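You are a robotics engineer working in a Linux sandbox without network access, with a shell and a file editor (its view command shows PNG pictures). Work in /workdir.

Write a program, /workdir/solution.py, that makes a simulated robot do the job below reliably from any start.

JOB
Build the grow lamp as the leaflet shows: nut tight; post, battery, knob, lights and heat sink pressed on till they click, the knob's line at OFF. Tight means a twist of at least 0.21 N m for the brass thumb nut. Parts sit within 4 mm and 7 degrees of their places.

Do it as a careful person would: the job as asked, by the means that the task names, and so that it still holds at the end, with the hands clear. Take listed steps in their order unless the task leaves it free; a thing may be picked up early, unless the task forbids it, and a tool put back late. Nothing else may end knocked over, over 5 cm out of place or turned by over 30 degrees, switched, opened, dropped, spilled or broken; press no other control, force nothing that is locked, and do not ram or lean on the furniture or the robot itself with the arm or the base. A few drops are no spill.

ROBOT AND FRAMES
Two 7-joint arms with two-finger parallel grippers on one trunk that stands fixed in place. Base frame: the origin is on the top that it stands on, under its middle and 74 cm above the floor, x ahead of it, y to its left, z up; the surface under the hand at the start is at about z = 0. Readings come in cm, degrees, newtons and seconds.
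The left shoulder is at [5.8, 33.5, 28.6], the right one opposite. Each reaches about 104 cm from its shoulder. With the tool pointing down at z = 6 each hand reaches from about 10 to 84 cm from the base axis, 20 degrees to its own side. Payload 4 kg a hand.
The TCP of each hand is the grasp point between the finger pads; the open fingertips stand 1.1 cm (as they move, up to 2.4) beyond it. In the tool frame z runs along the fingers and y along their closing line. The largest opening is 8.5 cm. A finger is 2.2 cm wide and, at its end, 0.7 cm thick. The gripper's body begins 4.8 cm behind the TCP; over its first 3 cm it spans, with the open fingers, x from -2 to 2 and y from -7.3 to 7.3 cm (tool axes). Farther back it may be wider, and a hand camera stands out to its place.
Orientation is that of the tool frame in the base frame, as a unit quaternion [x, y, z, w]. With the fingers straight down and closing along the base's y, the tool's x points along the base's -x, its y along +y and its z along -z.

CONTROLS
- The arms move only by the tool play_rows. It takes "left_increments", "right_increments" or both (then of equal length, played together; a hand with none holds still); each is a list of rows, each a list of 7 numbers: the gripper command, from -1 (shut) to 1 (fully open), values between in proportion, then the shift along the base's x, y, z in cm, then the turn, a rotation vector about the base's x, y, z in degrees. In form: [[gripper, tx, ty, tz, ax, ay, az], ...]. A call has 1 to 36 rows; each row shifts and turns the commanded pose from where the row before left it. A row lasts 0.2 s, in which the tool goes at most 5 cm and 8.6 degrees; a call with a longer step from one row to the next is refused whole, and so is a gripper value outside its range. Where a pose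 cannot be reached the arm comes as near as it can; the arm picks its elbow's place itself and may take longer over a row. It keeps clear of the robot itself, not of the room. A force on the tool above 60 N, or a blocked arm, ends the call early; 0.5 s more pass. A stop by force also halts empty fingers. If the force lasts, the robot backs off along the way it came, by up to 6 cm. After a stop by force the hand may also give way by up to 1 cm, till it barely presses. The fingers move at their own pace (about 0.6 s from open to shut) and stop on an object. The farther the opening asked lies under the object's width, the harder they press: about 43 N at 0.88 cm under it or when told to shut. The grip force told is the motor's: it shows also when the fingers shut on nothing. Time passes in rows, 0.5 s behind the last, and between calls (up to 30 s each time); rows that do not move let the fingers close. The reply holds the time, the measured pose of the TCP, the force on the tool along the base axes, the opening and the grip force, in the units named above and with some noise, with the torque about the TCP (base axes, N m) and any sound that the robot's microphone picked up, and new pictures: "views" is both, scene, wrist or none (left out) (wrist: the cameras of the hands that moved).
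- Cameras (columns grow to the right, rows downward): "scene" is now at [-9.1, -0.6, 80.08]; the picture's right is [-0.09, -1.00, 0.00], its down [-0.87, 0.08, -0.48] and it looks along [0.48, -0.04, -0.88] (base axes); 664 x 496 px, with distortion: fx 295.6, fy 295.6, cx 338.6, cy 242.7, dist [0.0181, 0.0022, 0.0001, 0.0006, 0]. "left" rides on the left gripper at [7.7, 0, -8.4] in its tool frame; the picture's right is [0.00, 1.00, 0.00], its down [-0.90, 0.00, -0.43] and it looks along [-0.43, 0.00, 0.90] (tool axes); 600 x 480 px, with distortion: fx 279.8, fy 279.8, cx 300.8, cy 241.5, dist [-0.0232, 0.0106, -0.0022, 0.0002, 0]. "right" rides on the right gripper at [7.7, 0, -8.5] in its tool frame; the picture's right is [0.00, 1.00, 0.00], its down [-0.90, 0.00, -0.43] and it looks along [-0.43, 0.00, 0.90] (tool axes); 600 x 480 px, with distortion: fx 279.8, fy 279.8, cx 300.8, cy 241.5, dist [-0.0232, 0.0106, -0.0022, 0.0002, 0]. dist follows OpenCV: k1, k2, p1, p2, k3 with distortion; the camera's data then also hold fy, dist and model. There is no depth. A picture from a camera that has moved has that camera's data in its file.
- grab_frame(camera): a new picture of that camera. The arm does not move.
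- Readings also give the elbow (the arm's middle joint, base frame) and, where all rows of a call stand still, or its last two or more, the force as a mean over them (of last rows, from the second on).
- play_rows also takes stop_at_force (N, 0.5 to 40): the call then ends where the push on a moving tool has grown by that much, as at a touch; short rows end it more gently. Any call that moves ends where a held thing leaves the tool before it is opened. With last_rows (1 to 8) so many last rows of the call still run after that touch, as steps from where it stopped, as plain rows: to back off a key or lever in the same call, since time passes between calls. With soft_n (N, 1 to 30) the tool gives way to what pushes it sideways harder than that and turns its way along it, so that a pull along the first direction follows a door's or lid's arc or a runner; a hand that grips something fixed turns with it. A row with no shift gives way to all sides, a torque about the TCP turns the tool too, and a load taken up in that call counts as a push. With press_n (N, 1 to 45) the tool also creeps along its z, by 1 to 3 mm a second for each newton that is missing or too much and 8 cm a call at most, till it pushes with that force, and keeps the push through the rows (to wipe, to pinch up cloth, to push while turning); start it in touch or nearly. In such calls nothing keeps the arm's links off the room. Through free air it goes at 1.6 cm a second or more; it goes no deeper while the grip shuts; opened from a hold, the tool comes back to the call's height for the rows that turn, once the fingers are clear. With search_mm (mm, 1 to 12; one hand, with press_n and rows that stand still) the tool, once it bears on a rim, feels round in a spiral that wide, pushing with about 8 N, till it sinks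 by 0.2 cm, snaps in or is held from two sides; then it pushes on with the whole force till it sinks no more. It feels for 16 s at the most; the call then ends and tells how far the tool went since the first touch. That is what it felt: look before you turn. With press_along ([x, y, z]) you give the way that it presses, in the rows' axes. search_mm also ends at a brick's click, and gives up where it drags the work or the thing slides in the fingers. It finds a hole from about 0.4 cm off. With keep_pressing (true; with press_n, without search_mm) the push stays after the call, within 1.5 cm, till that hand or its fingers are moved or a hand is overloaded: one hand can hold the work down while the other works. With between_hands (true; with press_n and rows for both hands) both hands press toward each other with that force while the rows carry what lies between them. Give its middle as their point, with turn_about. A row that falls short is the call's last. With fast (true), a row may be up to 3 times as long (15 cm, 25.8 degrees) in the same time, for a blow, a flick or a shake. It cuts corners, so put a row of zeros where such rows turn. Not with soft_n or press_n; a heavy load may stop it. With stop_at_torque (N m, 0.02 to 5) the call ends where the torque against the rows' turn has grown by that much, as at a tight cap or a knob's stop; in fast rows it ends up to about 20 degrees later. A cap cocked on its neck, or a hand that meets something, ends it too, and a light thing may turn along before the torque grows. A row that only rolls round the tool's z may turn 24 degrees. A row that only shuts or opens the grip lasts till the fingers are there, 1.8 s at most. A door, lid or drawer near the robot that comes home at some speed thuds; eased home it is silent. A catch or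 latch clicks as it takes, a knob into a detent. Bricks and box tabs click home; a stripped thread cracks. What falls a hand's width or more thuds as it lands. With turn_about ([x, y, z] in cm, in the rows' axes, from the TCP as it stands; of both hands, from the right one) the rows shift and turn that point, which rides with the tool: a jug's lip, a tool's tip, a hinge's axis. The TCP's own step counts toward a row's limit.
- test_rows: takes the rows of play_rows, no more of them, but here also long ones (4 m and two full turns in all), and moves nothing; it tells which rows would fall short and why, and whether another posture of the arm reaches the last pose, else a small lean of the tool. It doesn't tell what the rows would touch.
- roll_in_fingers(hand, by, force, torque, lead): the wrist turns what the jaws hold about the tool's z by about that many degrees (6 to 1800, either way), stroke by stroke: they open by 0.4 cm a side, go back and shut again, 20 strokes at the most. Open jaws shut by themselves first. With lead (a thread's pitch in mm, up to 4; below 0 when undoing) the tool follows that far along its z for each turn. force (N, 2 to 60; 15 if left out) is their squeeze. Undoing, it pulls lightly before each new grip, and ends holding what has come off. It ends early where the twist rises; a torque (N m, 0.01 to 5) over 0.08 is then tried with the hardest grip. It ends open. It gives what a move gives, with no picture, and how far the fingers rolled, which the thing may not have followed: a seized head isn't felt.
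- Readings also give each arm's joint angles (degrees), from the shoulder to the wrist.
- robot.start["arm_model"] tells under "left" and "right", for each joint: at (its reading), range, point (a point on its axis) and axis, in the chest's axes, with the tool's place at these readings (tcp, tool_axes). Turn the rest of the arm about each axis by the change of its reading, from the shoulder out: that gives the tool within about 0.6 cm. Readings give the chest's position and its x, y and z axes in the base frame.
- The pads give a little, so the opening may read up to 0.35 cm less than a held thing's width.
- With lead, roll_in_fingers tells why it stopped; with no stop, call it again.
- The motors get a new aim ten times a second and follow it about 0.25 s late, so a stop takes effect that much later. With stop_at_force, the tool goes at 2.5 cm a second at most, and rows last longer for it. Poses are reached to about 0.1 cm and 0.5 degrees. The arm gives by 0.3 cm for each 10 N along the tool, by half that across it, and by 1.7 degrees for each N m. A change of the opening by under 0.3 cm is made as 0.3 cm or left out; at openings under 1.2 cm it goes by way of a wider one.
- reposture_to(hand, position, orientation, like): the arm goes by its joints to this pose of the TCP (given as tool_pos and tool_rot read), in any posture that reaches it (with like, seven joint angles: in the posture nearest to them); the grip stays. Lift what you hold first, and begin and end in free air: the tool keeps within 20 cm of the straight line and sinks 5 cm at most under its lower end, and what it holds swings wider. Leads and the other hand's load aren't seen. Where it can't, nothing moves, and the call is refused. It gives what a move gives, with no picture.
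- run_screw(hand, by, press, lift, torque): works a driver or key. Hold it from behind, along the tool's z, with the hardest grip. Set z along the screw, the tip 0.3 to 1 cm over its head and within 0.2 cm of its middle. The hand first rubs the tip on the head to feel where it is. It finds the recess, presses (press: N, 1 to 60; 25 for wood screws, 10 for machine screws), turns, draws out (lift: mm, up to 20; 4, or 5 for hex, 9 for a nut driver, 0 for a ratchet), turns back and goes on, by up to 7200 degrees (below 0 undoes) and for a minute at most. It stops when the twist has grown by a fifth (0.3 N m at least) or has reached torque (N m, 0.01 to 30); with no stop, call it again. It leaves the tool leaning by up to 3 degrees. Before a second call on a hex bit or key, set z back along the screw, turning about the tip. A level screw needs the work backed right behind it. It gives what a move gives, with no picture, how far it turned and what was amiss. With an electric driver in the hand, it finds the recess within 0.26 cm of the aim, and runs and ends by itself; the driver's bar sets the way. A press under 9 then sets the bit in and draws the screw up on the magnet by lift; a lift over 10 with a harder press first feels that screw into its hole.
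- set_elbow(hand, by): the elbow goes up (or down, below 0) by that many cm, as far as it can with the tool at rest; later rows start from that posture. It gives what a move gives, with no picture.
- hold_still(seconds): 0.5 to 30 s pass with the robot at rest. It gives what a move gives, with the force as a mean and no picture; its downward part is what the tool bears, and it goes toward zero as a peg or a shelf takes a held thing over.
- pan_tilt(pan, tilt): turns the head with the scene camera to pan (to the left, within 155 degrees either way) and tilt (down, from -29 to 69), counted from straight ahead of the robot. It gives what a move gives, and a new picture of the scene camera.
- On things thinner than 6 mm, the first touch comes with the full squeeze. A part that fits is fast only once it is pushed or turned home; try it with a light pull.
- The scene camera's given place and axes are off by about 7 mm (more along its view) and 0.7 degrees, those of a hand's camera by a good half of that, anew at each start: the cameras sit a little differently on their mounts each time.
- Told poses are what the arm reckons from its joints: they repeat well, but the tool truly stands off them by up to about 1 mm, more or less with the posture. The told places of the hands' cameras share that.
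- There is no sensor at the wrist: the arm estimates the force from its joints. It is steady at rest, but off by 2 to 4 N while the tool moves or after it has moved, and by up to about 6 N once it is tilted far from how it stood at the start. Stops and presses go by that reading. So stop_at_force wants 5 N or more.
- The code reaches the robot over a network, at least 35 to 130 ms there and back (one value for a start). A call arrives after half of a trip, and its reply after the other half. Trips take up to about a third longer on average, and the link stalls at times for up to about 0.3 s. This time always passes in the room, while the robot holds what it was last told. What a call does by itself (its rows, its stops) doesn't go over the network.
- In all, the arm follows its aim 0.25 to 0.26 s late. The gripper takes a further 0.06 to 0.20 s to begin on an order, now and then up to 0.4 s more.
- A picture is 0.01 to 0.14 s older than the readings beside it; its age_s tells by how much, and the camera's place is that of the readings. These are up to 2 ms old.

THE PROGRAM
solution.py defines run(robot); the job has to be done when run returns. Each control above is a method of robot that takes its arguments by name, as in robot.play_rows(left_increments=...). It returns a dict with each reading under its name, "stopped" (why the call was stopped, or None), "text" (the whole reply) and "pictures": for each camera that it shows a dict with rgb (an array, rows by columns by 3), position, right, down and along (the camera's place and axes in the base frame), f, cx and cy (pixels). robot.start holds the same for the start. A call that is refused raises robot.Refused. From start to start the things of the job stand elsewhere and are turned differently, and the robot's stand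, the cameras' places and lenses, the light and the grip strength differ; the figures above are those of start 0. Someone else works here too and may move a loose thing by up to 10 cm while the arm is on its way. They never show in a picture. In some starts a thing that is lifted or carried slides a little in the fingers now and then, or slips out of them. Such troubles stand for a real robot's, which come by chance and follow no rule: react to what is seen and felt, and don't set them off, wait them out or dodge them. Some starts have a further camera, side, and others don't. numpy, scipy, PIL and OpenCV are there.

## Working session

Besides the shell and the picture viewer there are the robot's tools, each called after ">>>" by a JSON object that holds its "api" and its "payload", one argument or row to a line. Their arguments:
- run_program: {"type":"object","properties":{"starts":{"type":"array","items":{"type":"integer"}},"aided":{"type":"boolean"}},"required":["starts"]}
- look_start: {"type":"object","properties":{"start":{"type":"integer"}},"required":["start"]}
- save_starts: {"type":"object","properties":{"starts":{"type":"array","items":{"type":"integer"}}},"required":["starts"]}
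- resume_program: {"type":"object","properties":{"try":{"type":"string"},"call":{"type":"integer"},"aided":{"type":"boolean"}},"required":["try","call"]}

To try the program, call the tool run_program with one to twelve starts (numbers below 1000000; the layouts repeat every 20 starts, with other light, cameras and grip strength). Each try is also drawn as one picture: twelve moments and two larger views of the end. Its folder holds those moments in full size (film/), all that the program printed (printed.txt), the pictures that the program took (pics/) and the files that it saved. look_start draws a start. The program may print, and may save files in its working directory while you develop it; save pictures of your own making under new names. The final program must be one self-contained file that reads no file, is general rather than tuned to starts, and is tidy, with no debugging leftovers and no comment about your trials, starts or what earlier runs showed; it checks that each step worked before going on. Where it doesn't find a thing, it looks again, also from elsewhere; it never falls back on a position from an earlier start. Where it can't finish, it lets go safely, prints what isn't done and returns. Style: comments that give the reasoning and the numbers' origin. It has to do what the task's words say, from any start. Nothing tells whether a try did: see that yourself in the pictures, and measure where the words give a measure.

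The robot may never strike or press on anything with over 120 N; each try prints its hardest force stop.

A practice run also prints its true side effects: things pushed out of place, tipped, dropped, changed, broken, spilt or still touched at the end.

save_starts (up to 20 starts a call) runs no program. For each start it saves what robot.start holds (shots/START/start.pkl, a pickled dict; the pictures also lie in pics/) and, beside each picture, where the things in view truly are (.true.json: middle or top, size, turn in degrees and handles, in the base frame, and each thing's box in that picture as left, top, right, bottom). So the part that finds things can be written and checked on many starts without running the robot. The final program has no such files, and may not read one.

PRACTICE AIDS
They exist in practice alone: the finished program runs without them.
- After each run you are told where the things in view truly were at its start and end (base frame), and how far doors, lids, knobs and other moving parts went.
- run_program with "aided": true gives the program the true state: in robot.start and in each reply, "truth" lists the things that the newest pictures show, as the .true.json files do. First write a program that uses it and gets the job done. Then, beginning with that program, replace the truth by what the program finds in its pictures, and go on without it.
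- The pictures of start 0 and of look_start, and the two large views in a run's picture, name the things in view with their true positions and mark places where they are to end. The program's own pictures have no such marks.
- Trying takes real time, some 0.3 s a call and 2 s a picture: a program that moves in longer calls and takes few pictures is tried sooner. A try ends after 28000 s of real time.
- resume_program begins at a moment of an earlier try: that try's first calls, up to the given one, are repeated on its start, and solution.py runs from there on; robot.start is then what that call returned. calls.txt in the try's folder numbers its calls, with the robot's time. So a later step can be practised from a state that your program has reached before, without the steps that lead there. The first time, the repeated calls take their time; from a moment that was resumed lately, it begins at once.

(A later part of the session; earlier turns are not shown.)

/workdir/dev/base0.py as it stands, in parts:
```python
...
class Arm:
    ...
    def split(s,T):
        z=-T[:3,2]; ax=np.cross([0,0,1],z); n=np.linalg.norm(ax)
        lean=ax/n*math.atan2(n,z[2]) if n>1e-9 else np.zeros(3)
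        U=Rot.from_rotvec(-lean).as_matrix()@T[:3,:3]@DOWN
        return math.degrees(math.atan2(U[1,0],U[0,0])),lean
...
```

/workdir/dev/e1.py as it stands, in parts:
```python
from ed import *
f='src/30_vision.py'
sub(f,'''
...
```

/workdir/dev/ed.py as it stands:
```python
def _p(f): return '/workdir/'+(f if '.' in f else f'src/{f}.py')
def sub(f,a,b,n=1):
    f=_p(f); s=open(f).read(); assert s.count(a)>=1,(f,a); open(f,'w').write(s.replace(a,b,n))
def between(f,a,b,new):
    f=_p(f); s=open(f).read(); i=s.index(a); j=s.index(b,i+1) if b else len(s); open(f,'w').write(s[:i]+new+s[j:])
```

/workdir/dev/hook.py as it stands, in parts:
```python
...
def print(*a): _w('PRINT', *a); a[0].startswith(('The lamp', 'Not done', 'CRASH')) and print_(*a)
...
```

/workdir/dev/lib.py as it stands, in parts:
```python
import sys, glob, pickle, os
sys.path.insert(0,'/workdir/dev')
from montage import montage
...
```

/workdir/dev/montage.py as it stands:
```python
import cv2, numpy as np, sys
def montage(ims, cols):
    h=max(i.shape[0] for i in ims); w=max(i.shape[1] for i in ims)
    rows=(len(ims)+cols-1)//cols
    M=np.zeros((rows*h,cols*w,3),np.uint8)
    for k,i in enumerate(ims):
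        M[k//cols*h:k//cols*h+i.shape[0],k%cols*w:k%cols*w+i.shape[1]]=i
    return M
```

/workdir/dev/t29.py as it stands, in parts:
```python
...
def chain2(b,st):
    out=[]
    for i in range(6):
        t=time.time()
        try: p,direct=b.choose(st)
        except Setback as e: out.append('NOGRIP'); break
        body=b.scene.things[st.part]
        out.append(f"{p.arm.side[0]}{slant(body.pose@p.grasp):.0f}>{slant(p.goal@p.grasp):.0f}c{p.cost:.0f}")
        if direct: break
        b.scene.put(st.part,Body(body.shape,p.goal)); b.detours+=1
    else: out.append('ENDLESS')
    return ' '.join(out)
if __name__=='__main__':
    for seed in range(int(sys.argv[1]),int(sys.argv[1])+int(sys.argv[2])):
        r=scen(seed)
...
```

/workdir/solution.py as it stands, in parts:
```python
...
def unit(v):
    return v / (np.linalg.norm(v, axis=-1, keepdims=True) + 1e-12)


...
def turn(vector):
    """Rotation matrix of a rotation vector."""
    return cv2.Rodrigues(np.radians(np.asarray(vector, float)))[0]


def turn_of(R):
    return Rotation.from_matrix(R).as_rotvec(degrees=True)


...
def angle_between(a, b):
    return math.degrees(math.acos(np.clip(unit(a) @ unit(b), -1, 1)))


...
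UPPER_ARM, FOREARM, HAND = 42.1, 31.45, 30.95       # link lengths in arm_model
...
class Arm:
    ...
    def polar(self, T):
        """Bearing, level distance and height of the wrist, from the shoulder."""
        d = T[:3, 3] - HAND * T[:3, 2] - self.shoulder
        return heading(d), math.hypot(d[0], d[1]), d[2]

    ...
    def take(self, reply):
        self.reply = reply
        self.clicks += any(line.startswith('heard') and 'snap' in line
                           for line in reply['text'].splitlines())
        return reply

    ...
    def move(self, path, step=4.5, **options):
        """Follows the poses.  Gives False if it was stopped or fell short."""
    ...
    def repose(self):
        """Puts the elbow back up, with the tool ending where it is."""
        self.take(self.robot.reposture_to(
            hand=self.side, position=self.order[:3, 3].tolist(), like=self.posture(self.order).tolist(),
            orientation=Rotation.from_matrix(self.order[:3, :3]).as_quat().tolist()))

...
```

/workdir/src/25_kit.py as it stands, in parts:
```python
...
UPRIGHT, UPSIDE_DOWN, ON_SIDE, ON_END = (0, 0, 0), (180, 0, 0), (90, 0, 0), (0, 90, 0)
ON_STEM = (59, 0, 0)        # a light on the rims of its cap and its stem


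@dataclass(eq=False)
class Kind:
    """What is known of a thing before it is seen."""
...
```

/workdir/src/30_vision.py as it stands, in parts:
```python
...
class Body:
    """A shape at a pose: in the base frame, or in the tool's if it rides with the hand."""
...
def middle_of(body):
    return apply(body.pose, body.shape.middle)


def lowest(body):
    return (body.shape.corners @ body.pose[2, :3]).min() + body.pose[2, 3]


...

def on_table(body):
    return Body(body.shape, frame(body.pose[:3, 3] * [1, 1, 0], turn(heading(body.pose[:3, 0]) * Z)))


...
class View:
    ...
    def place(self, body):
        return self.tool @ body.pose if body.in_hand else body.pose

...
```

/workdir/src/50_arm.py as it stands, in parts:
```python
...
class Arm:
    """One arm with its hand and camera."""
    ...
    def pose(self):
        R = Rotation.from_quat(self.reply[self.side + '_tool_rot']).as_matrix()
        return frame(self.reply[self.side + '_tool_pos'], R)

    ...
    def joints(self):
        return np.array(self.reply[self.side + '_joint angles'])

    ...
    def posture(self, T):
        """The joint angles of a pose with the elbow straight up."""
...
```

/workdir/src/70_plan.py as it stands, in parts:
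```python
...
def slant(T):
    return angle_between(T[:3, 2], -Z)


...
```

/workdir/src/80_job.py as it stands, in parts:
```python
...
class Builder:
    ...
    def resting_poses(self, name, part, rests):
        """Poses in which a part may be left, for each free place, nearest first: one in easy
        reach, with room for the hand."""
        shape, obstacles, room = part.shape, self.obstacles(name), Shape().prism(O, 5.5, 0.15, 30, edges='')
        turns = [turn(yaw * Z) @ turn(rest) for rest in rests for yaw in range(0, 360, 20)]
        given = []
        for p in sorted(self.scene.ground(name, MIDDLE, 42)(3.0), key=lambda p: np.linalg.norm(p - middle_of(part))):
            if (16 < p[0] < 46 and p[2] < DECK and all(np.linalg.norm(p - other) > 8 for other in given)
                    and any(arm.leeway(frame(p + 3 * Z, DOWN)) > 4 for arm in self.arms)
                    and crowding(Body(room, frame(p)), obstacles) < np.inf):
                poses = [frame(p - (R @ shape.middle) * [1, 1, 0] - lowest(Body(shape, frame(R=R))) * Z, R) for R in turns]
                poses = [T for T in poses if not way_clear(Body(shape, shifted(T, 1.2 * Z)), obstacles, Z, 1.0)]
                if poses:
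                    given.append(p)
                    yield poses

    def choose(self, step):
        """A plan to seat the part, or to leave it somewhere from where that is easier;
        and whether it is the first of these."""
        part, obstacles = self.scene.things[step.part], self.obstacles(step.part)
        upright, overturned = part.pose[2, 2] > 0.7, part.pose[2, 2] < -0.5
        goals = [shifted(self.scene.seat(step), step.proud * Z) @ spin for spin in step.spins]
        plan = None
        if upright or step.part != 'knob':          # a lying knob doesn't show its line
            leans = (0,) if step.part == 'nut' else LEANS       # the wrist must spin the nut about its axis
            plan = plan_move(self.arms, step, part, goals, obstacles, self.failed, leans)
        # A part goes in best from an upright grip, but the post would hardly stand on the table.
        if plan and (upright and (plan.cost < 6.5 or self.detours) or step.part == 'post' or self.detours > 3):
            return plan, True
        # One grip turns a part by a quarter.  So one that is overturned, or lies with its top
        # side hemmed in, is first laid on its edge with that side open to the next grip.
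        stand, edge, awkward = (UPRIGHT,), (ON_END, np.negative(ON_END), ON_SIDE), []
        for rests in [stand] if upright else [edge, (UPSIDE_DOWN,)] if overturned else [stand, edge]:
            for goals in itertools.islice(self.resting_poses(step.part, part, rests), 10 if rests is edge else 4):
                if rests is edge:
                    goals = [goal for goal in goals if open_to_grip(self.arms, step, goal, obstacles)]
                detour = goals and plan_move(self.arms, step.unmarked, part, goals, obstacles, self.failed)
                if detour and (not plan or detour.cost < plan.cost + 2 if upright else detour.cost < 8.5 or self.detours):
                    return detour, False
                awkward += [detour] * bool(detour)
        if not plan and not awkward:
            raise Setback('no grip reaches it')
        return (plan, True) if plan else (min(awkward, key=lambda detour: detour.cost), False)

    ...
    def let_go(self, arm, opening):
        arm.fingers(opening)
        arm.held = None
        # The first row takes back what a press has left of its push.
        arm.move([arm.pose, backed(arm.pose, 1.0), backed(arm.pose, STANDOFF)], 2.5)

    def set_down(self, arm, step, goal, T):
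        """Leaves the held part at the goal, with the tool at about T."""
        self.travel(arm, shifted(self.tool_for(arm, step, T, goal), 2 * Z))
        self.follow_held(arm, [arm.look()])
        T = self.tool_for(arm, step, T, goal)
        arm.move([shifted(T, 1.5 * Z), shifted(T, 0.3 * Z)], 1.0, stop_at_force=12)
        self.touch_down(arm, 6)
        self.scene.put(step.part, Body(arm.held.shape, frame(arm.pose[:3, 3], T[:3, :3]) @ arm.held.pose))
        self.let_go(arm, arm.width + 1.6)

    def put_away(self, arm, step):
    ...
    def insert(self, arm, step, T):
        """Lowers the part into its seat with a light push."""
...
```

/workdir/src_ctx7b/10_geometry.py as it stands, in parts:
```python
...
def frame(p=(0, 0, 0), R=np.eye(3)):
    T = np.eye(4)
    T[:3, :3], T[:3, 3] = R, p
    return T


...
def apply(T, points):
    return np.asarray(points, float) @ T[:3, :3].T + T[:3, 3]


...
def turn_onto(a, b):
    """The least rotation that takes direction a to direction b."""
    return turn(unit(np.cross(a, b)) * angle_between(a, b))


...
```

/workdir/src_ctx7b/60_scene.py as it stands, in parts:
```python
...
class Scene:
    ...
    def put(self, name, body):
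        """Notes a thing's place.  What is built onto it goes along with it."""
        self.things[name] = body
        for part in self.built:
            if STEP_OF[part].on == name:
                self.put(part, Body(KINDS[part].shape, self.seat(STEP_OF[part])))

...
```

```bash
cd /workdir/dev; cat > /tmp/e5.py <<'EOF'
import sys; sys.path.insert(0,'/workdir/dev')
from ed import *
sub('25_kit',"""ON_STEM = (59, 0, 0)        # a light on the rims of its cap and its stem
""","""ON_STEM = (59, 0, 0)        # a light on the rims of its cap and its stem
ON_EDGE = (ON_END, (0, -90, 0), ON_SIDE)
ATILT = ((0, 30, 0), (0, -30, 0), (30, 0, 0))       # let go like this, a squat part drops upright
SQUAT = ('battery', 'knob', 'spacer', 'nut')
""")
sub('30_vision',"def on_table(body):",'''def laid(shape, R, place):
    """The pose of a shape turned by R that lies with its middle over the place."""
    return frame(place - (R @ shape.middle) * [1, 1, 0] - (shape.corners @ R[2]).min() * Z, R)


def on_table(body):''')
sub('80_job',"""                poses = [frame(p - (R @ shape.middle) * [1, 1, 0] - lowest(Body(shape, frame(R=R))) * Z, R) for R in turns]
""","""                poses = [laid(shape, R, p) for R in turns]
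""")
sub('80_job',"""        stand, edge, awkward = (UPRIGHT,), (ON_END, np.negative(ON_END), ON_SIDE), []
        for rests in [stand] if upright else [edge, (UPSIDE_DOWN,)] if overturned else [stand, edge]:
            for goals in itertools.islice(self.resting_poses(step.part, part, rests), 10 if rests is edge else 4):
                if rests is edge:
""","""        stand, awkward = ATILT if step.part in SQUAT and not upright else (UPRIGHT,), []
        for rests in [stand] if upright else [ON_EDGE, (UPSIDE_DOWN,)] if overturned else [stand, ON_EDGE]:
            for goals in itertools.islice(self.resting_poses(step.part, part, rests), 10 if rests is ON_EDGE else 4):
                if rests is ON_EDGE:
""")
sub('80_job',"""        self.scene.put(step.part, Body(arm.held.shape, frame(arm.pose[:3, 3], T[:3, :3]) @ arm.held.pose))
        self.let_go(arm, arm.width + 1.6)
""","""        part = Body(arm.held.shape, frame(arm.pose[:3, 3], T[:3, :3]) @ arm.held.pose)
        self.scene.put(step.part, settled(part) if goal[2, 2] > 0.8 else part)
        self.let_go(arm, arm.width + 1.6)
""")
sub('30_vision',"def on_table(body):",'''def settled(body):
    """A body that touches down nearly upright, once it has been let go."""
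    R = turn_onto(body.pose[:3, 2], Z) @ body.pose[:3, :3]
    return Body(body.shape, laid(body.shape, R, np.r_[middle_of(body)[:2], lowest(body)]))


def on_table(body):''')
sub('dev/t29.py',"b.scene.put(st.part,Body(body.shape,p.goal));","g=Body(body.shape,p.goal); b.scene.put(st.part,settled(g) if p.goal[2,2]>.8 else g);")
sub('dev/t7.py',"b.scene.put(st.part,Body(body.shape,p.goal))","g=Body(body.shape,p.goal); b.scene.put(st.part,settled(g) if p.goal[2,2]>.8 else g)")
sub('dev/t29.py',"for seed in range(int(sys.argv[1]),int(sys.argv[1])+int(sys.argv[2])):","for seed in range(int(sys.argv[1]),int(sys.argv[1])+int(sys.argv[2])) if sys.argv[1]!='s' else map(int,sys.argv[2:]):")
EOF
python /tmp/e5.py; (python t29.py s 1 6 7 16 26 45 59 62 & python t29.py s 63 68 69 73 121 135 138 $(grep -hE "(battery|knob) \((90|180|0, 90)" /tmp/cov?.txt | cut -d' ' -f1 | head -10); wait)
```

```text
63 L9 nut (90, 0, 0) [23. 28.  2.] | r21>45c4 r0>0c1 1s
68 L9 spacer (90, 0, 0) [21. 21.  2.] | r47>15c6 r0>0c2 2s
1 L9 spacer (90, 0, 0) [16. 32.  2.] | l33>30c6 l45>15c5 r0>0c2 8s
6 L8 spacer (90, 0, 0) [32. 33.  2.] | l15>0c1 l45>15c5 l0>0c2 5s
69 L1 nut (90, 0, 0) [29. 13.  1.] | r21>15c4 r15>45c4 r0>0c1 16s
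73 L16 spacer (90, 0, 0) [15.  6.  1.] | r30>30c4 l0>0c2 2s
121 L5 nut (180, 0, 0) [25. 23.  1.] | l45>45c7 r30>30c4 r0>0c1 5s
135 L9 nut (90, 0, 0) [27. 19.  2.] | r15>45c4 r0>0c1 3s
138 L12 nut (90, 0, 0) [28. 13.  2.] | r15>45c4 r0>0c1 1s
11 L2 battery (0, 90, 0) [32. -0.  2.] | l30>30c3 l0>0c1 3s
12 L12 knob (90, 0, 0) [37. 37.  2.] | l21>45c4 l0>0c1 2s
7 L18 nut (90, 0, 0) [28.  1.  3.] | r30>30c5 l21>45c4 l0>0c1 25s
25 L10 battery (0, 90, 0) [15.  5.  2.] | r30>30c4 l0>0c1 3s
16 L10 nut (90, 0, 0) [32. 24.  2.] | r15>45c4 r0>0c1 1s
30 L2 knob (90, 0, 0) [31. 23.  2.] | l45>15c4 r0>0c1 2s
32 L17 battery (0, 90, 0) [34. 15.  2.] | r30>30c4 l0>0c1 2s
26 L17 spacer (90, 0, 0) [35. 42.  1.] | l33>30c5 l45>15c4 l0>0c2 6s
36 L7 battery (180, 0, 0) [23.  8.  1.] | r30>60c8 l30>30c3 l0>0c1 4s
45 L18 nut (90, 0, 0) [25. 11.  2.] | l21>45c5 r0>0c1 2s
59 L15 nut (90, 0, 0) [27. 10.  2.] | r30>30c4 r0>0c1 1s
44 L13 battery (0, 90, 0) [29.  6.  2.] | r30>30c4 r0>0c1 3s
62 L8 nut (180, 0, 0) [34.  1.  2.] | r45>45c7 l21>45c4 r0>0c1 7s
71 L19 knob (180, 0, 0) [19.  9.  1.] | r45>45c7 l30>30c4 l0>0c1 14s
88 L10 knob (90, 0, 0) [40.  1.  1.] | l15>45c4 l0>0c1 1s
102 L8 battery (90, 0, 0) [29. 10.  1.] | l30>30c5 l0>0c1 8s
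```

```bash
cd /workdir; grep -n -m3 -B14 "no way there" runs/021_start33/log.txt | sed -E 's/ +/ /g' | cut -c1-260 | head -40; grep -h "repo" runs/02*/log.txt | wc -l;  grep -l "repo" runs/02*/log.txt
```

```text
241-[320 914] follow white light 1 ok [23.22 17.58 1.82] y85.2 t73.5 s0.84 T[23.0, 17.6, 1.7] y-90 t90
242-[322 918] follow white light 1 ok [23.07 17.59 1.72] y85.5 t73.5 s0.69 T[23.0, 17.6, 1.7] y-90 t90
243-[322 918] follow white light 2 ok [23.09 17.58 1.74] y85.8 t73.4 s0.76 T[23.0, 17.6, 1.7] y-90 t90
244-[325 921] held [23.12 17.61 2.66] y85.3 t73.3 s0.62 tool [-0.39 -0.03 2.29] T[23.0, 17.6, 2.6] y-90 t90
245-[327 927] held [22.99 17.02 3.58] y175.4 t0.3 s0.71 tool [-0.36 0.01 2.28] T[23.1, 16.9, 3.3] y45 t17
246-[329 930] play r {'press_n': 6.0} [23.29, 15.66, 3.7] F [-0.4, -0.9, 6.4] w 2.55
247-[331 933] again white light T[23.1, 16.6, 1.5] y46 t0 cpu 115 mb 405
248-[331 933] == PLAN white light right direct cost 1.3 slant 0 open 4.4
249-[333 940] follow white light 1 ok [23.16 16.62 1.49] y175.5 t0.0 s0.82 T[23.1, 16.6, 1.5] y46 t0
250-[335 943] follow white light 1 ok [23.1 16.61 1.46] y175.4 t0.0 s0.79 T[23.1, 16.6, 1.5] y46 t0
251-[335 943] follow white light 2 ok [23.13 16.62 1.48] y175.1 t0.0 s0.80 T[23.1, 16.6, 1.5] y46 t0
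252-[338 946] held [23.08 16.64 2.46] y175.8 t0.0 s0.59 tool [-0.09 -0.05 2.49] T[23.1, 16.6, 2.5] y46 t1
253-[339 951] play r {} right hand out of reach, approached as far as the arm can: row 20 (row 20: joint 6, 7 at its end (1 is at the shoulder); short by 0.5 cm and 4.0 degrees) [25.34, -1.66, 17.38] F [0.9, 0.9, 0.0] w 2.55
254-[339 951] MOVE ENDED [24.87 -5.99 20.57] [25.34 -1.66 17.38] [ 20. 84.2 -122.3 111.2 -108.9 -117.5 175.6]
255:[341 954] PRINT white light: it found no way there; nothing moved
256:[342 955] PRINT white light: it found no way there; nothing moved
257:[343 956] PRINT white light: it found no way there; nothing moved
205
runs/020_start16/log.txt
runs/020_start17/log.txt
runs/020_start18/log.txt
runs/020_start19/log.txt
runs/020_start23/log.txt
runs/020_start26/log.txt
runs/020_start28/log.txt
runs/020_start29/log.txt
runs/021_start30/log.txt
runs/021_start31/log.txt
runs/021_start32/log.txt
runs/021_start33/log.txt
runs/021_start34/log.txt
runs/021_start35/log.txt
runs/021_start36/log.txt
runs/021_start37/log.txt
runs/021_start38/log.txt
runs/021_start39/log.txt
runs/027_start1003/log.txt
runs/027_start1018/log.txt
runs/027_start1025/log.txt
runs/027_start1076/log.txt
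runs/027_start1093/log.txt
runs/027_start24/log.txt
runs/027_start36/log.txt
runs/027_start44/log.txt
runs/027_start47/log.txt
runs/027_start49/log.txt
```

```bash
cd /workdir/dev; cat > /tmp/t.py <<'EOF'
import sys; sys.path.insert(0,'/workdir/dev')
from lib import *
class Rb: pass
L=pickle.load(open('/workdir/runs/021_start33/log.pkl','rb')); rb=Rb(); rb.start=L[0][2]; A={s:Arm(rb,s) for s in ('right','left')}
for n in range(305,344):
    m,k,r=L[n]; side=k.get('hand') or ('left' if 'left_increments' in k else 'right'); a=A[side]; a.reply=r
    if side=='right': print(n,m[:4],len(k.get('right_increments',[])),a.pose[:3,3].round(0),f'sl{slant(a.pose):.0f}',a.joints.round(0),a.posture(a.pose).round(0))
# deviation statistics
import collections
for run in sorted(glob.glob('/workdir/runs/027*'))[:10]:
    L=pickle.load(open(run+'/log.pkl','rb')); q=[abs(r[s+'_joint angles'][2]) for m,k,r in L for s in ('left','right') if s+'_joint angles' in r]
    print(run[-10:],max(q),sum(m=='reposture_to' for m,k,r in L),sum('short' in r['text'] for m,k,r in L))
EOF
python /tmp/t.py
```

```text
305 play 5 [ 27. -45.   3.] sl45 [-69.  50.  -5. 122. -32.  49. -11.] [-65.  49.   0. 123. -36.  51.  -6.]
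306 play 1 [ 27. -45.   3.] sl45 [-69.  50.  -5. 122. -32.  49. -11.] [-65.  49.   0. 123. -36.  51.  -6.]
307 play 1 [ 27. -45.   3.] sl45 [-68.  50.  -5. 122. -32.  50. -11.] [-65.  49.   0. 122. -36.  52.  -7.]
308 play 2 [ 27. -45.   4.] sl45 [-68.  48.  -5. 122. -32.  51. -12.] [-65.  48.   0. 123. -35.  53.  -8.]
309 play 1 [ 27. -45.   4.] sl45 [-68.  48.  -5. 122. -32.  51. -12.] [-65.  48.   0. 123. -35.  53.  -8.]
310 play 36 [42.  9.  7.] sl37 [ 49.  43. -19. 114. -79. -37.  -3.] [ 63.  41.   0. 115. -80. -25.  -8.]
311 play 14 [22. 17.  5.] sl45 [  82.   57.  -24.   94. -108.  -71.   31.] [  97.   53.    0.   95.   57.   56. -141.]
312 play 1 [22. 17.  5.] sl45 [  82.   57.  -24.   94. -108.  -71.   31.] [  97.   53.    0.   95.   57.   56. -141.]
313 play 3 [22. 17.  3.] sl45 [  83.   59.  -24.   94. -107.  -70.   30.] [  97.   55.    0.   95.   58.   55. -143.]
314 play 7 [22. 17.  3.] sl45 [  83.   59.  -23.   94. -107.  -70.   29.] [  97.   56.    0.   94.   59.   55. -143.]
315 play 1 [22. 17.  3.] sl45 [  83.   59.  -23.   94. -107.  -70.   29.] [  97.   56.    0.   94.   59.   56. -143.]
316 play 4 [19. 17.  6.] sl45 [  85.   56.  -25.   93. -110.  -74.   31.] [ 100.   53.    0.   94.   54.   59. -141.]
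317 play 16 [27. 17.  6.] sl45 [  30.   83.  -66.   51. -155.  -90.  108.] [ 49.  69.   0.  52. -32.  92. -41.]
318 play 1 [27. 17.  6.] sl45 [  30.   82.  -66.   51. -155.  -90.  108.] [ 49.  68.   0.  52. -32.  92. -41.]
319 play 6 [27. 17.  6.] sl37 [  30.   77.  -65.   58. -152.  -82.  104.] [ 52.  62.   0.  60. -29.  83. -43.]
320 play 1 [27. 17.  6.] sl37 [  30.   78.  -65.   58. -152.  -82.  104.] [ 52.  62.   0.  60. -29.  83. -43.]
321 play 6 [25. 18.  4.] sl29 [  32.   74.  -62.   68. -146.  -72.   97.] [ 57.  59.   0.  70. -25.  70. -45.]
322 play 1 [25. 18.  4.] sl29 [  32.   74.  -62.   69. -146.  -72.   97.] [ 56.  59.   0.  70. -25.  70. -44.]
323 play 1 [25. 18.  4.] sl29 [  32.   74.  -62.   69. -146.  -72.   97.] [ 56.  59.   0.  70. -25.  70. -44.]
324 play 2 [25. 18.  5.] sl29 [  32.   74.  -62.   68. -147.  -73.   97.] [ 56.  58.   0.  70. -25.  71. -45.]
325 play 1 [25. 18.  5.] sl29 [  32.   74.  -62.   68. -147.  -73.   97.] [ 56.  58.   0.  70. -25.  71. -45.]
326 play 23 [23. 16.  5.] sl45 [ 10.  74. -69. 125. -47. -31. 116.] [ 52.  45.   0. 126.  56. -39. -11.]
327 play 1 [23. 16.  5.] sl45 [ 10.  74. -69. 125. -47. -31. 116.] [ 52.  45.   0. 126.  56. -39. -11.]
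328 play 3 [23. 16.  4.] sl45 [ 10.  77. -68. 125. -44. -32. 116.] [ 52.  48.   0. 126.  53. -41.  -7.]
329 play 7 [23. 16.  4.] sl45 [ 10.  77. -68. 125. -43. -32. 116.] [ 52.  48.   0. 126.  53. -41.  -7.]
330 play 1 [23. 16.  4.] sl45 [ 10.  77. -68. 125. -43. -32. 115.] [ 52.  48.   0. 127.  53. -42.  -7.]
331 play 4 [24. 13.  7.] sl45 [  5.  71. -69. 129. -45. -29. 115.] [ 48.  43.   0. 130.  58. -41.  -9.]
332 play 23 [23. 17.  8.] sl0 [  44.   55.  -53.   86. -133.  -63.   69.] [ 71.  43.   0.  87.  -0.  50. -75.]
333 play 1 [23. 17.  8.] sl0 [  44.   55.  -53.   86. -133.  -63.   69.] [ 71.  43.   0.  87.  -0.  50. -75.]
334 play 6 [23. 17.  4.] sl0 [  44.   59.  -50.   88. -129.  -58.   67.] [ 71.  47.   0.  89.  -0.  44. -75.]
335 play 1 [23. 17.  4.] sl0 [  44.   58.  -50.   88. -129.  -58.   67.] [ 71.  47.   0.  89.  -0.  44. -75.]
336 play 1 [23. 17.  4.] sl0 [  44.   58.  -50.   88. -129.  -58.   67.] [ 71.  47.   0.  89.  -0.  44. -75.]
337 play 2 [23. 17.  5.] sl0 [  44.   58.  -51.   88. -130.  -59.   67.] [ 71.  46.   0.  89.  -0.  45. -75.]
338 play 1 [23. 17.  5.] sl0 [  44.   58.  -51.   88. -130.  -59.   68.] [ 71.  46.   0.  89.  -0.  45. -75.]
339 play 26 [25. -2. 17.] sl0 [  20.   84. -122.  111. -109. -118.  176.] [ 58.  18.   0. 112.   0.  50.  75.]
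340 play 3 [25.  1. 16.] sl0 [  17.   76. -109.  108. -109. -103.  163.] [ 60.  22.   0. 110.  -0.  48.  53.]
341 play 3 [25.  1. 27.] sl0 [  17.   64. -114.   96. -121. -108.  170.] [60. 14.  0. 98. -0. 69. 53.]
342 play 1 [25.  1. 27.] sl0 [  17.   64. -114.   97. -121. -108.  170.] [60. 14.  0. 98. -0. 69. 53.]
343 play 1 [25.  1. 27.] sl0 [  17.   64. -114.   97. -121. -108.  170.] [60. 14.  0. 98. -0. 69. 53.]
_start1003 98.9 4 0
_start1018 86.9 1 0
_start1025 65.4 3 0
_start1076 64.9 5 0
_start1093 89.8 4 0
27_start24 72.2 2 0
27_start36 69.0 3 0
27_start44 77.6 1 0
27_start47 74.6 3 0
27_start49 73.9 1 0
```

```bash
cd /workdir; cat src/10*.py src/20*.py src/25*.py src/30*.py src/35*.py src/50*.py > solution.py; cat >> solution.py <<'EOF'

def run(robot):
    st = robot.start
    a = Arm.__new__(Arm); a.robot, a.side, a.reply, a.sign, a.clicks = robot, 'right', st, 1, 0
    a.shoulder = np.array([6.0, -33.0, 28.6]); a.order = a.pose; a.opening = 0
    print(a.joints, st['right_elbow'])
    for by in (30, 15):
        try:
            r = a.take(robot.set_elbow(hand='right', by=by)); print(by, a.joints, r['right_elbow'], r['right_tool_pos'], r['time_s'], r['text'].split('\n')[0][:200])
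        except robot.Refused as e: print('refused', e)
        try:
            a.repose(); print('reposed', a.joints, a.reply['time_s'], a.width); break
        except robot.Refused as e: print('refused', e)
EOF
sed -n 340,344p runs/021_start33/calls.txt | cut -c1-160
```

```text
340 952.5 s play_rows
341 953.8 s play_rows
342 955.0 s play_rows
343 956.2 s play_rows
344 957.4 s play_rows
```

>>> {"api": "resume_program", "payload": {
  "try": "021_start33",
  "call": 341
}}

```text
start 33: the program ran to its end; ended at 956 s after 4 calls; force stops 0; side effects: lamp white is still touched; picture: runs/028_start33/film.png
truly, at the start (base frame, cm): lamp foot middle [30.1, -8.1, 2.3], turned 169.0 degrees; clay saucer middle [37.0, 26.5, 1.4], turned -90.0 degrees; white lamp head middle [37.5, -35.9, 1.4], turned -90.0 degrees; black spacer middle [22.0, 28.0, 0.8], turned -90.0 degrees; green battery middle [22.0, 15.0, 1.8], turned -90.0 degrees; timer knob middle [28.2, 27.5, 1.3], turned -90.0 degrees; square lamp post middle [32.0, 16.5, 8.7], turned -90.0 degrees; brass thumb nut middle [22.0, 22.0, 1.1], turned -90.0 degrees; red plug-in light middle [21.5, -29.5, 1.5], turned -90.0 degrees; blue plug-in light middle [21.5, -36.0, 1.5], turned -90.0 degrees; black heat sink middle [29.2, -36.0, 1.6], turned -90.0 degrees; grow lamp leaflet middle [56.1, -12.6, 13.3], turned -90.0 degrees; yellow lamp tray middle [30.0, 22.0, 1.7], turned -90.0 degrees; grey lamp tray middle [30.0, -36.0, 0.7], turned -90.0 degrees
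truly, at the end (base frame, cm): lamp foot middle [29.9, -8.1, 2.3], turned 168.0 degrees; clay saucer middle [28.1, -9.7, 2.2], turned -72.0 degrees; white lamp head middle [30.5, -10.7, 14.7], turned 168.0 degrees; green battery middle [38.1, -5.5, 2.6], turned 168.0 degrees; timer knob middle [22.5, -2.2, 2.1], turned 168.0 degrees; square lamp post middle [37.7, -12.3, 9.5], turned 78.0 degrees; brass thumb nut middle [37.7, -12.3, 17.2], turned -161.0 degrees; red plug-in light middle [31.7, -11.0, 15.2], turned 3.0 degrees; blue plug-in light middle [28.0, -10.1, 15.3], turned -66.0 degrees; white plug-in light middle [25.5, 0.9, 24.5], turned 164.0 degrees; black heat sink middle [29.2, -36.0, 1.6], turned -90.0 degrees; blue towel middle [21.9, 47.0, 2.0], its own corners [[20.0, 47.3, 0.1], [13.5, 42.8, 1.2], [30.0, 41.6, 1.5], [36.3, 43.4, 0.1]], 21% lying open; yellow lamp tray middle [30.0, 22.0, 1.7], turned -90.0 degrees; grow lamp leaflet middle [56.1, -12.6, 13.3], turned -90.0 degrees
[  16.6   63.5 -113.6   96.5 -120.7 -107.7  169.7] [42.21, -23.69, 47.91]
30 [  13.4   56.8 -106.2   96.5 -125.4  -99.7  175.5] [40.3, -26.19, 52.09] [25.43, 0.95, 27.01] 955.0 time_s: 955.0
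refused it found no way there; nothing moved
15 [  13.5   56.9 -106.2   96.5 -125.4  -99.8  175.4] [40.3, -26.19, 52.09] [25.42, 0.93, 27.0] 955.9 time_s: 955.9
refused it found no way there; nothing moved
```

```bash
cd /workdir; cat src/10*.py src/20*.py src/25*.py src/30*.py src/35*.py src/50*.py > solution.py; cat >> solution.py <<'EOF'

def run(robot):
    st = robot.start
    a = Arm.__new__(Arm); a.robot, a.side, a.reply, a.sign, a.clicks = robot, 'right', st, 1, 0
    a.shoulder = np.array([6.0, -33.0, 28.6]); a.opening = 0; P = a.pose
    axis = turn(a.polar(P)[0] * Z) @ -Y
    for lean in (15, 30, 45, 60):
        a.order = frame(P[:3, 3], turn(lean * axis) @ P[:3, :3])
        try:
            a.repose(); print(lean, 'reposed', a.joints, a.posture(a.order).round(), a.reply['time_s'], a.width); break
        except robot.Refused as e: print(lean, 'refused', a.posture(a.order).round())
EOF
cd dev; python - <<'EOF'
import json,glob,collections,numpy as np
D=collections.defaultdict(dict)
for f in glob.glob('/workdir/shots/*/pics/*.true.json')+glob.glob('/workdir/shots/*/*.true.json'):
    k=int(f.split('/')[3])%20; J=json.load(open(f)); J=J if isinstance(J,list) else J.get('things',J)
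    for t in J: D[k][t['name']]=t
known={'lamp foot','clay saucer','white lamp head','black spacer','green battery','timer knob','square lamp post','brass thumb nut','red plug-in light','blue plug-in light','white plug-in light','black heat sink','grow lamp leaflet','yellow lamp tray','grey lamp tray'}
for k in sorted(D):
    c=lambda t:np.round(t.get('centre',t.get('middle',[0]))).astype(int).tolist()
    print(k,[c(D[k][n])[:2] for n in ('yellow lamp tray','grey lamp tray') if n in D[k]],[(n,c(t),np.round(t.get('size',[0])).astype(int).tolist()) for n,t in D[k].items() if n not in known])
EOF
```

```text
0 [[30, 27], [30, -31]] [('blue towel', [22, 52, 2], [0])]
1 [[30, 27], [30, -31]] [('blue towel', [22, 52, 2], [0])]
2 [[35, 22], [35, -36]] [('blue towel', [27, 47, 2], [0])]
3 [[30, 27], [30, -31]] [('blue towel', [22, 52, 2], [0])]
4 [[30, 27], [30, -31]] [('blue towel', [22, 52, 2], [0])]
5 [[34, 33], [35, -26]] [('blue towel', [27, 57, 2], [0])]
6 [[29, 27], [30, -31]] [('tube plug', [49, -62, 1], [1, 1, 4]), ('blue towel', [22, 52, 2], [0])]
7 [[29, 26], [30, -31]] [('blue towel', [22, 52, 2], [0])]
8 [[34, 33], [35, -26]] [('blue towel', [27, 57, 2], [0])]
9 [[29, 26], [30, -31]] [('blue towel', [22, 52, 2], [0])]
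10 [[35, 17], [35, -43]] [('tube plug', [54, -72, 1], [1, 1, 4]), ('blue towel', [27, 42, 2], [0])]
11 [[29, 27], [30, -31]] [('blue towel', [22, 52, 2], [0])]
12 [[35, 32], [35, -26]] [('blue towel', [27, 57, 2], [0])]
13 [[30, 22], [30, -36]] [('blue towel', [22, 47, 2], [0])]
14 [[29, 23], [30, -36]] [('blue towel', [22, 47, 2], [0])]
15 [[34, 18], [35, -41]] [('blue towel', [27, 42, 2], [0])]
16 [[30, 22], [30, -36]] [('tube plug', [49, -69, 1], [1, 1, 4])]
17 [[34, 31], [35, -26]] [('blue towel', [27, 57, 2], [0])]
18 [[29, 28], [29, -30]] [('blue towel', [22, 52, 2], [0])]
19 [[29, 27], [30, -31]] [('blue towel', [22, 52, 2], [0])]
```

>>> {"api": "resume_program", "payload": {
  "try": "021_start33",
  "call": 341
}}

```text
start 33: the program ran to its end; ended at 954 s after 4 calls; force stops 0; side effects: lamp white is still touched; picture: runs/029_start33/film.png
truly, at the start (base frame, cm): lamp foot middle [30.1, -8.1, 2.3], turned 169.0 degrees; clay saucer middle [37.0, 26.5, 1.4], turned -90.0 degrees; white lamp head middle [37.5, -35.9, 1.4], turned -90.0 degrees; black spacer middle [22.0, 28.0, 0.8], turned -90.0 degrees; green battery middle [22.0, 15.0, 1.8], turned -90.0 degrees; timer knob middle [28.2, 27.5, 1.3], turned -90.0 degrees; square lamp post middle [32.0, 16.5, 8.7], turned -90.0 degrees; brass thumb nut middle [22.0, 22.0, 1.1], turned -90.0 degrees; red plug-in light middle [21.5, -29.5, 1.5], turned -90.0 degrees; blue plug-in light middle [21.5, -36.0, 1.5], turned -90.0 degrees; black heat sink middle [29.2, -36.0, 1.6], turned -90.0 degrees; grow lamp leaflet middle [56.1, -12.6, 13.3], turned -90.0 degrees; yellow lamp tray middle [30.0, 22.0, 1.7], turned -90.0 degrees; grey lamp tray middle [30.0, -36.0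, 0.7], turned -90.0 degrees
truly, at the end (base frame, cm): lamp foot middle [29.9, -8.1, 2.3], turned 168.0 degrees; clay saucer middle [28.1, -9.7, 2.2], turned -72.0 degrees; white lamp head middle [30.5, -10.7, 14.7], turned 168.0 degrees; green battery middle [38.1, -5.5, 2.6], turned 168.0 degrees; timer knob middle [22.5, -2.2, 2.1], turned 168.0 degrees; brass thumb nut middle [37.7, -12.3, 17.2], turned -161.0 degrees; red plug-in light middle [31.7, -11.0, 15.2], turned 3.0 degrees; blue plug-in light middle [28.0, -10.1, 15.3], turned -66.0 degrees; white plug-in light middle [25.5, 0.9, 24.6], turned 164.0 degrees; black heat sink middle [29.2, -36.0, 1.6], turned -90.0 degrees; blue towel middle [21.9, 47.0, 2.0], its own corners [[20.0, 47.3, 0.1], [13.5, 42.8, 1.2], [30.0, 41.6, 1.5], [36.3, 43.4, 0.1]], 21% lying open; yellow lamp tray middle [30.0, 22.0, 1.7], turned -90.0 degrees; grow lamp leaflet middle [56.1, -12.6, 13.3], turned -90.0 degrees
15 refused [ 60.   4.   0. 112.  -0.  49.  53.]
30 refused [ 60.  -4.   0. 126.  -0.  28.  53.]
45 refused [ 60.  -8.   0. 141.  -3.   2.  56.]
60 refused [ 60.  -2.   0. 156.   0. -33.  53.]
```

```bash
cd /workdir/dev; cat > /tmp/t.py <<'EOF'
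import sys; sys.path.insert(0,'/workdir/dev')
from lib import *
class Rb: pass
L=pickle.load(open('/workdir/runs/021_start33/log.pkl','rb')); rb=Rb(); rb.start=L[0][2]; a=Arm(rb,'right'); M=rb.start['arm_model']['right']
print(M.keys() if isinstance(M,dict) else type(M)); J=M['joints']; print([j['range'] for j in J])
def fk(q):
    T=np.eye(4)
    for j,x in zip(J,q): p=np.array(j['point']); T=T@frame(p)@frame(R=turn((x-j['at'])*np.array(j['axis'])))@frame(-p)
    return apply(T,M['tcp'])+[0,0,28.6], T[:3,:3]@np.array(M['tool_axes'][2])
for n in (311,317,326,332,338,341):
    a.reply=L[n][2]; q0=a.joints
    for tag,P in (('here',frame([*a.pose[:2,3],27],a.pose[:3,:3])),('rest',a.rest)):
        q1=a.posture(P); pts=np.array([fk(q0+(q1-q0)*s)[0] for s in np.linspace(0,1,21)]); A,B=pts[0],pts[-1]; t=np.clip((pts-A)@(B-A)/((B-A)@(B-A)+1e-9),0,1)
        print(n,tag,'dev',np.linalg.norm(pts-A-t[:,None]*(B-A),axis=1).max().round(),'sink',(min(A[2],B[2])-pts[:,2].min()).round(),pts[10].round())
EOF
python /tmp/t.py
```

```text
dict_keys(['at', 'range', 'point', 'axis', 'slides', 'tcp', 'tool_axes'])Traceback (most recent call last):
  File "/tmp/t.py", line 5, in <module>
    print(M.keys() if isinstance(M,dict) else type(M)); J=M['joints']; print([j['range'] for j in J])
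                                                          ~^^^^^^^^^^
KeyError: 'joints'
```

```bash
cd /workdir/dev; sed -i "s/J=M\['joints'\]/J=[dict(at=M['at'][i],range=M['range'][i],point=M['point'][i],axis=M['axis'][i]) for i in range(7)]/" /tmp/t.py; python /tmp/t.py
```

```text
dict_keys(['at', 'range', 'point', 'axis', 'slides', 'tcp', 'tool_axes'])
[[-175.0, 175.0], [-126.0, 126.0], [-175.0, 175.0], [2.0, 145.0], [-175.0, 175.0], [-117.0, 117.0], [-175.0, 175.0]]
311 here dev 36.0 sink 0.0 [-7. 39. 15.]
311 rest dev 43.0 sink 0.0 [66.  6. 23.]
317 here dev 44.0 sink 6.0 [59. 48. 29.]
317 rest dev 57.0 sink 4.0 [ 87. -10.  30.]
326 here dev 4.0 sink 2.0 [23. 13.  6.]
326 rest dev 23.0 sink 0.0 [51. -9.  8.]
332 here dev 30.0 sink 0.0 [21. 46. 31.]
332 rest dev 47.0 sink 0.0 [72. -0. 30.]
338 here dev 29.0 sink 0.0 [20. 45. 28.]
338 rest dev 46.0 sink 0.0 [71. -0. 28.]
341 here dev 38.0 sink 2.0 [21. 37. 35.]
341 rest dev 44.0 sink 2.0 [69.  2. 35.]
```

```bash
cd /workdir; cat src/10*.py src/20*.py src/25*.py src/30*.py src/35*.py src/50*.py > solution.py; cat >> solution.py <<'EOF'

def run(robot):
    st = robot.start
    a = Arm.__new__(Arm); a.robot, a.side, a.reply, a.sign, a.clicks = robot, 'right', st, 1, 0
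    a.shoulder = np.array([6.0, -33.0, 28.6]); a.opening = 0; a.order = a.pose
    for i in range(6):
        P = a.order; forearm = unit(apply(P, -HAND * Z) - a.reply['right_elbow'])
        v = turn_of(turn_onto(P[:3, 2], forearm)); v *= min(1, 25 / np.linalg.norm(v))
        ok = a.move([frame(P[:3, 3], turn(v) @ P[:3, :3])]); print(ok, a.joints, round(slant(a.pose) if 0 else angle_between(a.pose[:3, 2], -Z)), a.reply['right_elbow'], a.posture(a.order).round())
        try:
            a.repose(); print('reposed', a.joints, a.reply['time_s'], a.width); break
        except robot.Refused as e: print('refused')
EOF
```

```text
(no output)
```

>>> {"api": "resume_program", "payload": {
  "try": "021_start33",
  "call": 341
}}

```text
start 33: the program ran to its end; ended at 961 s after 12 calls; force stops 0; side effects: lamp tray r is still touched; lamp white is still touched; picture: runs/030_start33/film.png
truly, at the start (base frame, cm): lamp foot middle [30.1, -8.1, 2.3], turned 169.0 degrees; clay saucer middle [37.0, 26.5, 1.4], turned -90.0 degrees; white lamp head middle [37.5, -35.9, 1.4], turned -90.0 degrees; black spacer middle [22.0, 28.0, 0.8], turned -90.0 degrees; green battery middle [22.0, 15.0, 1.8], turned -90.0 degrees; timer knob middle [28.2, 27.5, 1.3], turned -90.0 degrees; square lamp post middle [32.0, 16.5, 8.7], turned -90.0 degrees; brass thumb nut middle [22.0, 22.0, 1.1], turned -90.0 degrees; red plug-in light middle [21.5, -29.5, 1.5], turned -90.0 degrees; blue plug-in light middle [21.5, -36.0, 1.5], turned -90.0 degrees; black heat sink middle [29.2, -36.0, 1.6], turned -90.0 degrees; grow lamp leaflet middle [56.1, -12.6, 13.3], turned -90.0 degrees; yellow lamp tray middle [30.0, 22.0, 1.7], turned -90.0 degrees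; grey lamp tray middle [30.0, -36.0, 0.7], turned -90.0 degrees
truly, at the end (base frame, cm): lamp foot middle [29.9, -8.1, 2.3], turned 168.0 degrees; clay saucer middle [28.1, -9.7, 2.2], turned -72.0 degrees; white lamp head middle [30.5, -10.7, 14.7], turned 168.0 degrees; green battery middle [38.1, -5.5, 2.6], turned 168.0 degrees; timer knob middle [22.5, -2.2, 2.1], turned 168.0 degrees; brass thumb nut middle [37.7, -12.3, 17.2], turned -161.0 degrees; red plug-in light middle [31.7, -11.0, 15.2], turned 3.0 degrees; blue plug-in light middle [28.0, -10.1, 15.3], turned -66.0 degrees; white plug-in light middle [26.2, 1.8, 28.5], turned -169.0 degrees; black heat sink middle [29.7, -35.9, 1.6], turned -92.0 degrees; blue towel middle [21.9, 47.0, 2.0], its own corners [[20.0, 47.3, 0.1], [13.5, 42.8, 1.2], [30.0, 41.6, 1.5], [36.3, 43.4, 0.1]], 21% lying open; yellow lamp tray middle [30.0, 22.0, 1.7], turned -90.0 degrees; grow lamp leaflet middle [56.1, -12.6, 13.3], turned -90.0 degrees
True [   2.    76.3 -127.3  106.7 -118.4  -94.5  172.3] 25 [46.8, -33.2, 38.99] [ 41.  11.   0. 108. -29.  62.  86.]
refused
True [  -5.    97.1 -138.4  116.  -113.3  -86.3  175. ] 50 [47.49, -38.29, 23.79] [ 23.  17.   0. 117. -54.  69. 121.]
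refused
False [   6.1  121.5 -164.   122.5 -104.9  -96.2  175.6] 71 [41.9, -31.0, 6.69] [ 14.  29.   0. 123. -67.  80. 145.]
refused
False [   7.5  122.  -167.8  122.5 -104.5  -98.2  175.2] 72 [41.7, -30.1, 6.41] [ 13.  29.   0. 123. -67.  81. 145.]
refused
False [  10.6  122.7 -174.   123.3 -103.6 -101.1  175.4] 74 [41.21, -28.2, 5.9] [ 11.  30.   0. 123. -68.  83. 148.]
refused
False [   9.5  122.7 -174.6  123.9 -103.4 -100.3  175.6] 75 [41.19, -28.9, 5.92] [ 10.  29.   0. 124. -69.  84. 150.]
refused
```

```bash
cd /workdir/dev; cat > /tmp/t.py <<'EOF'
import sys; sys.path.insert(0,'/workdir/dev')
from lib import *
class Rb: pass
for run in sorted(glob.glob('/workdir/runs/027*')+glob.glob('/workdir/runs/021*')):
    if not os.path.exists(run+'/log.pkl'): continue
    L=pickle.load(open(run+'/log.pkl','rb')); rb=Rb(); rb.start=L[0][2]; out=[]
    for s in ('left','right'):
        a=Arm(rb,s); Q=[];P=[];E=[]
        for m,k,r in L:
            if s+'_joint angles' in r: a.reply=r; Q.append(a.joints); P.append(a.posture(a.pose)); E.append(r[s+'_elbow'][2])
        Q=np.array(Q);P=np.array(P); out.append(f"{s[0]} q6min {Q[:,5].min():.0f} model {P[:,5].min():.0f} |q5| {abs(Q[:,4]).max():.0f} model {abs(P[:,4]).max():.0f} q3 {abs(Q[:,2]).max():.0f} elbow {min(E):.0f}")
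    print(run[-13:],' | '.join(out))
EOF
python /tmp/t.py
```

```text
s/021_start30 l q6min 21 model 17 |q5| 42 model 8 q3 67 elbow 50 | r q6min 23 model 23 |q5| 29 model 8 q3 70 elbow 48
s/021_start31 l q6min 13 model 13 |q5| 34 model 8 q3 67 elbow 48 | r q6min 17 model 17 |q5| 37 model 11 q3 61 elbow 45
s/021_start32 l q6min -5 model -61 |q5| 50 model 90 q3 69 elbow 34 | r q6min 24 model 22 |q5| 30 model 12 q3 52 elbow 44
s/021_start33 l q6min 46 model 45 |q5| 50 model 6 q3 63 elbow 40 | r q6min -118 model -42 |q5| 155 model 80 q3 122 elbow 33
s/021_start34 l q6min 45 model 43 |q5| 44 model 11 q3 61 elbow 44 | r q6min 12 model 11 |q5| 32 model 7 q3 58 elbow 45
s/021_start35 l q6min 21 model 21 |q5| 51 model 6 q3 53 elbow 49 | r q6min 31 model 30 |q5| 37 model 6 q3 82 elbow 59
s/021_start36 l q6min 31 model 31 |q5| 35 model 16 q3 69 elbow 60 | r q6min -5 model -45 |q5| 98 model 89 q3 78 elbow 46
s/021_start37 l q6min 11 model 11 |q5| 53 model 73 q3 63 elbow 53 | r q6min 26 model 26 |q5| 33 model 10 q3 58 elbow 44
s/021_start38 l q6min 13 model 13 |q5| 30 model 7 q3 92 elbow 46 | r q6min -74 model -39 |q5| 167 model 38 q3 88 elbow 42
s/021_start39 l q6min 14 model 14 |q5| 53 model 13 q3 63 elbow 57 | r q6min 22 model 22 |q5| 26 model 7 q3 49 elbow 44
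027_start1003 l q6min 16 model 15 |q5| 36 model 6 q3 81 elbow 46 | r q6min 18 model 17 |q5| 51 model 20 q3 99 elbow 43
027_start1018 l q6min 13 model 12 |q5| 26 model 7 q3 68 elbow 46 | r q6min 17 model 17 |q5| 47 model 16 q3 87 elbow 42
027_start1025 l q6min 11 model 11 |q5| 67 model 63 q3 65 elbow 48 | r q6min 13 model 12 |q5| 32 model 9 q3 56 elbow 44
027_start1076 l q6min 21 model 19 |q5| 50 model 9 q3 65 elbow 41 | r q6min 19 model 17 |q5| 40 model 43 q3 65 elbow 41
027_start1093 l q6min 46 model 45 |q5| 51 model 12 q3 62 elbow 42 | r q6min 17 model 16 |q5| 48 model 17 q3 90 elbow 46
s/027_start24 l q6min 16 model -36 |q5| 82 model 90 q3 70 elbow 43 | r q6min 23 model 20 |q5| 37 model 6 q3 72 elbow 42
s/027_start36 l q6min 46 model 46 |q5| 26 model 10 q3 51 elbow 45 | r q6min 18 model 12 |q5| 46 model 9 q3 69 elbow 45
s/027_start44 l q6min 15 model 15 |q5| 47 model 6 q3 78 elbow 59 | r q6min 21 model 18 |q5| 40 model 6 q3 51 elbow 56
s/027_start47 l q6min 13 model 12 |q5| 53 model 10 q3 67 elbow 43 | r q6min 18 model 16 |q5| 41 model 7 q3 75 elbow 46
s/027_start49 l q6min 14 model 13 |q5| 32 model 7 q3 71 elbow 45 | r q6min 18 model 14 |q5| 42 model 6 q3 74 elbow 45
```

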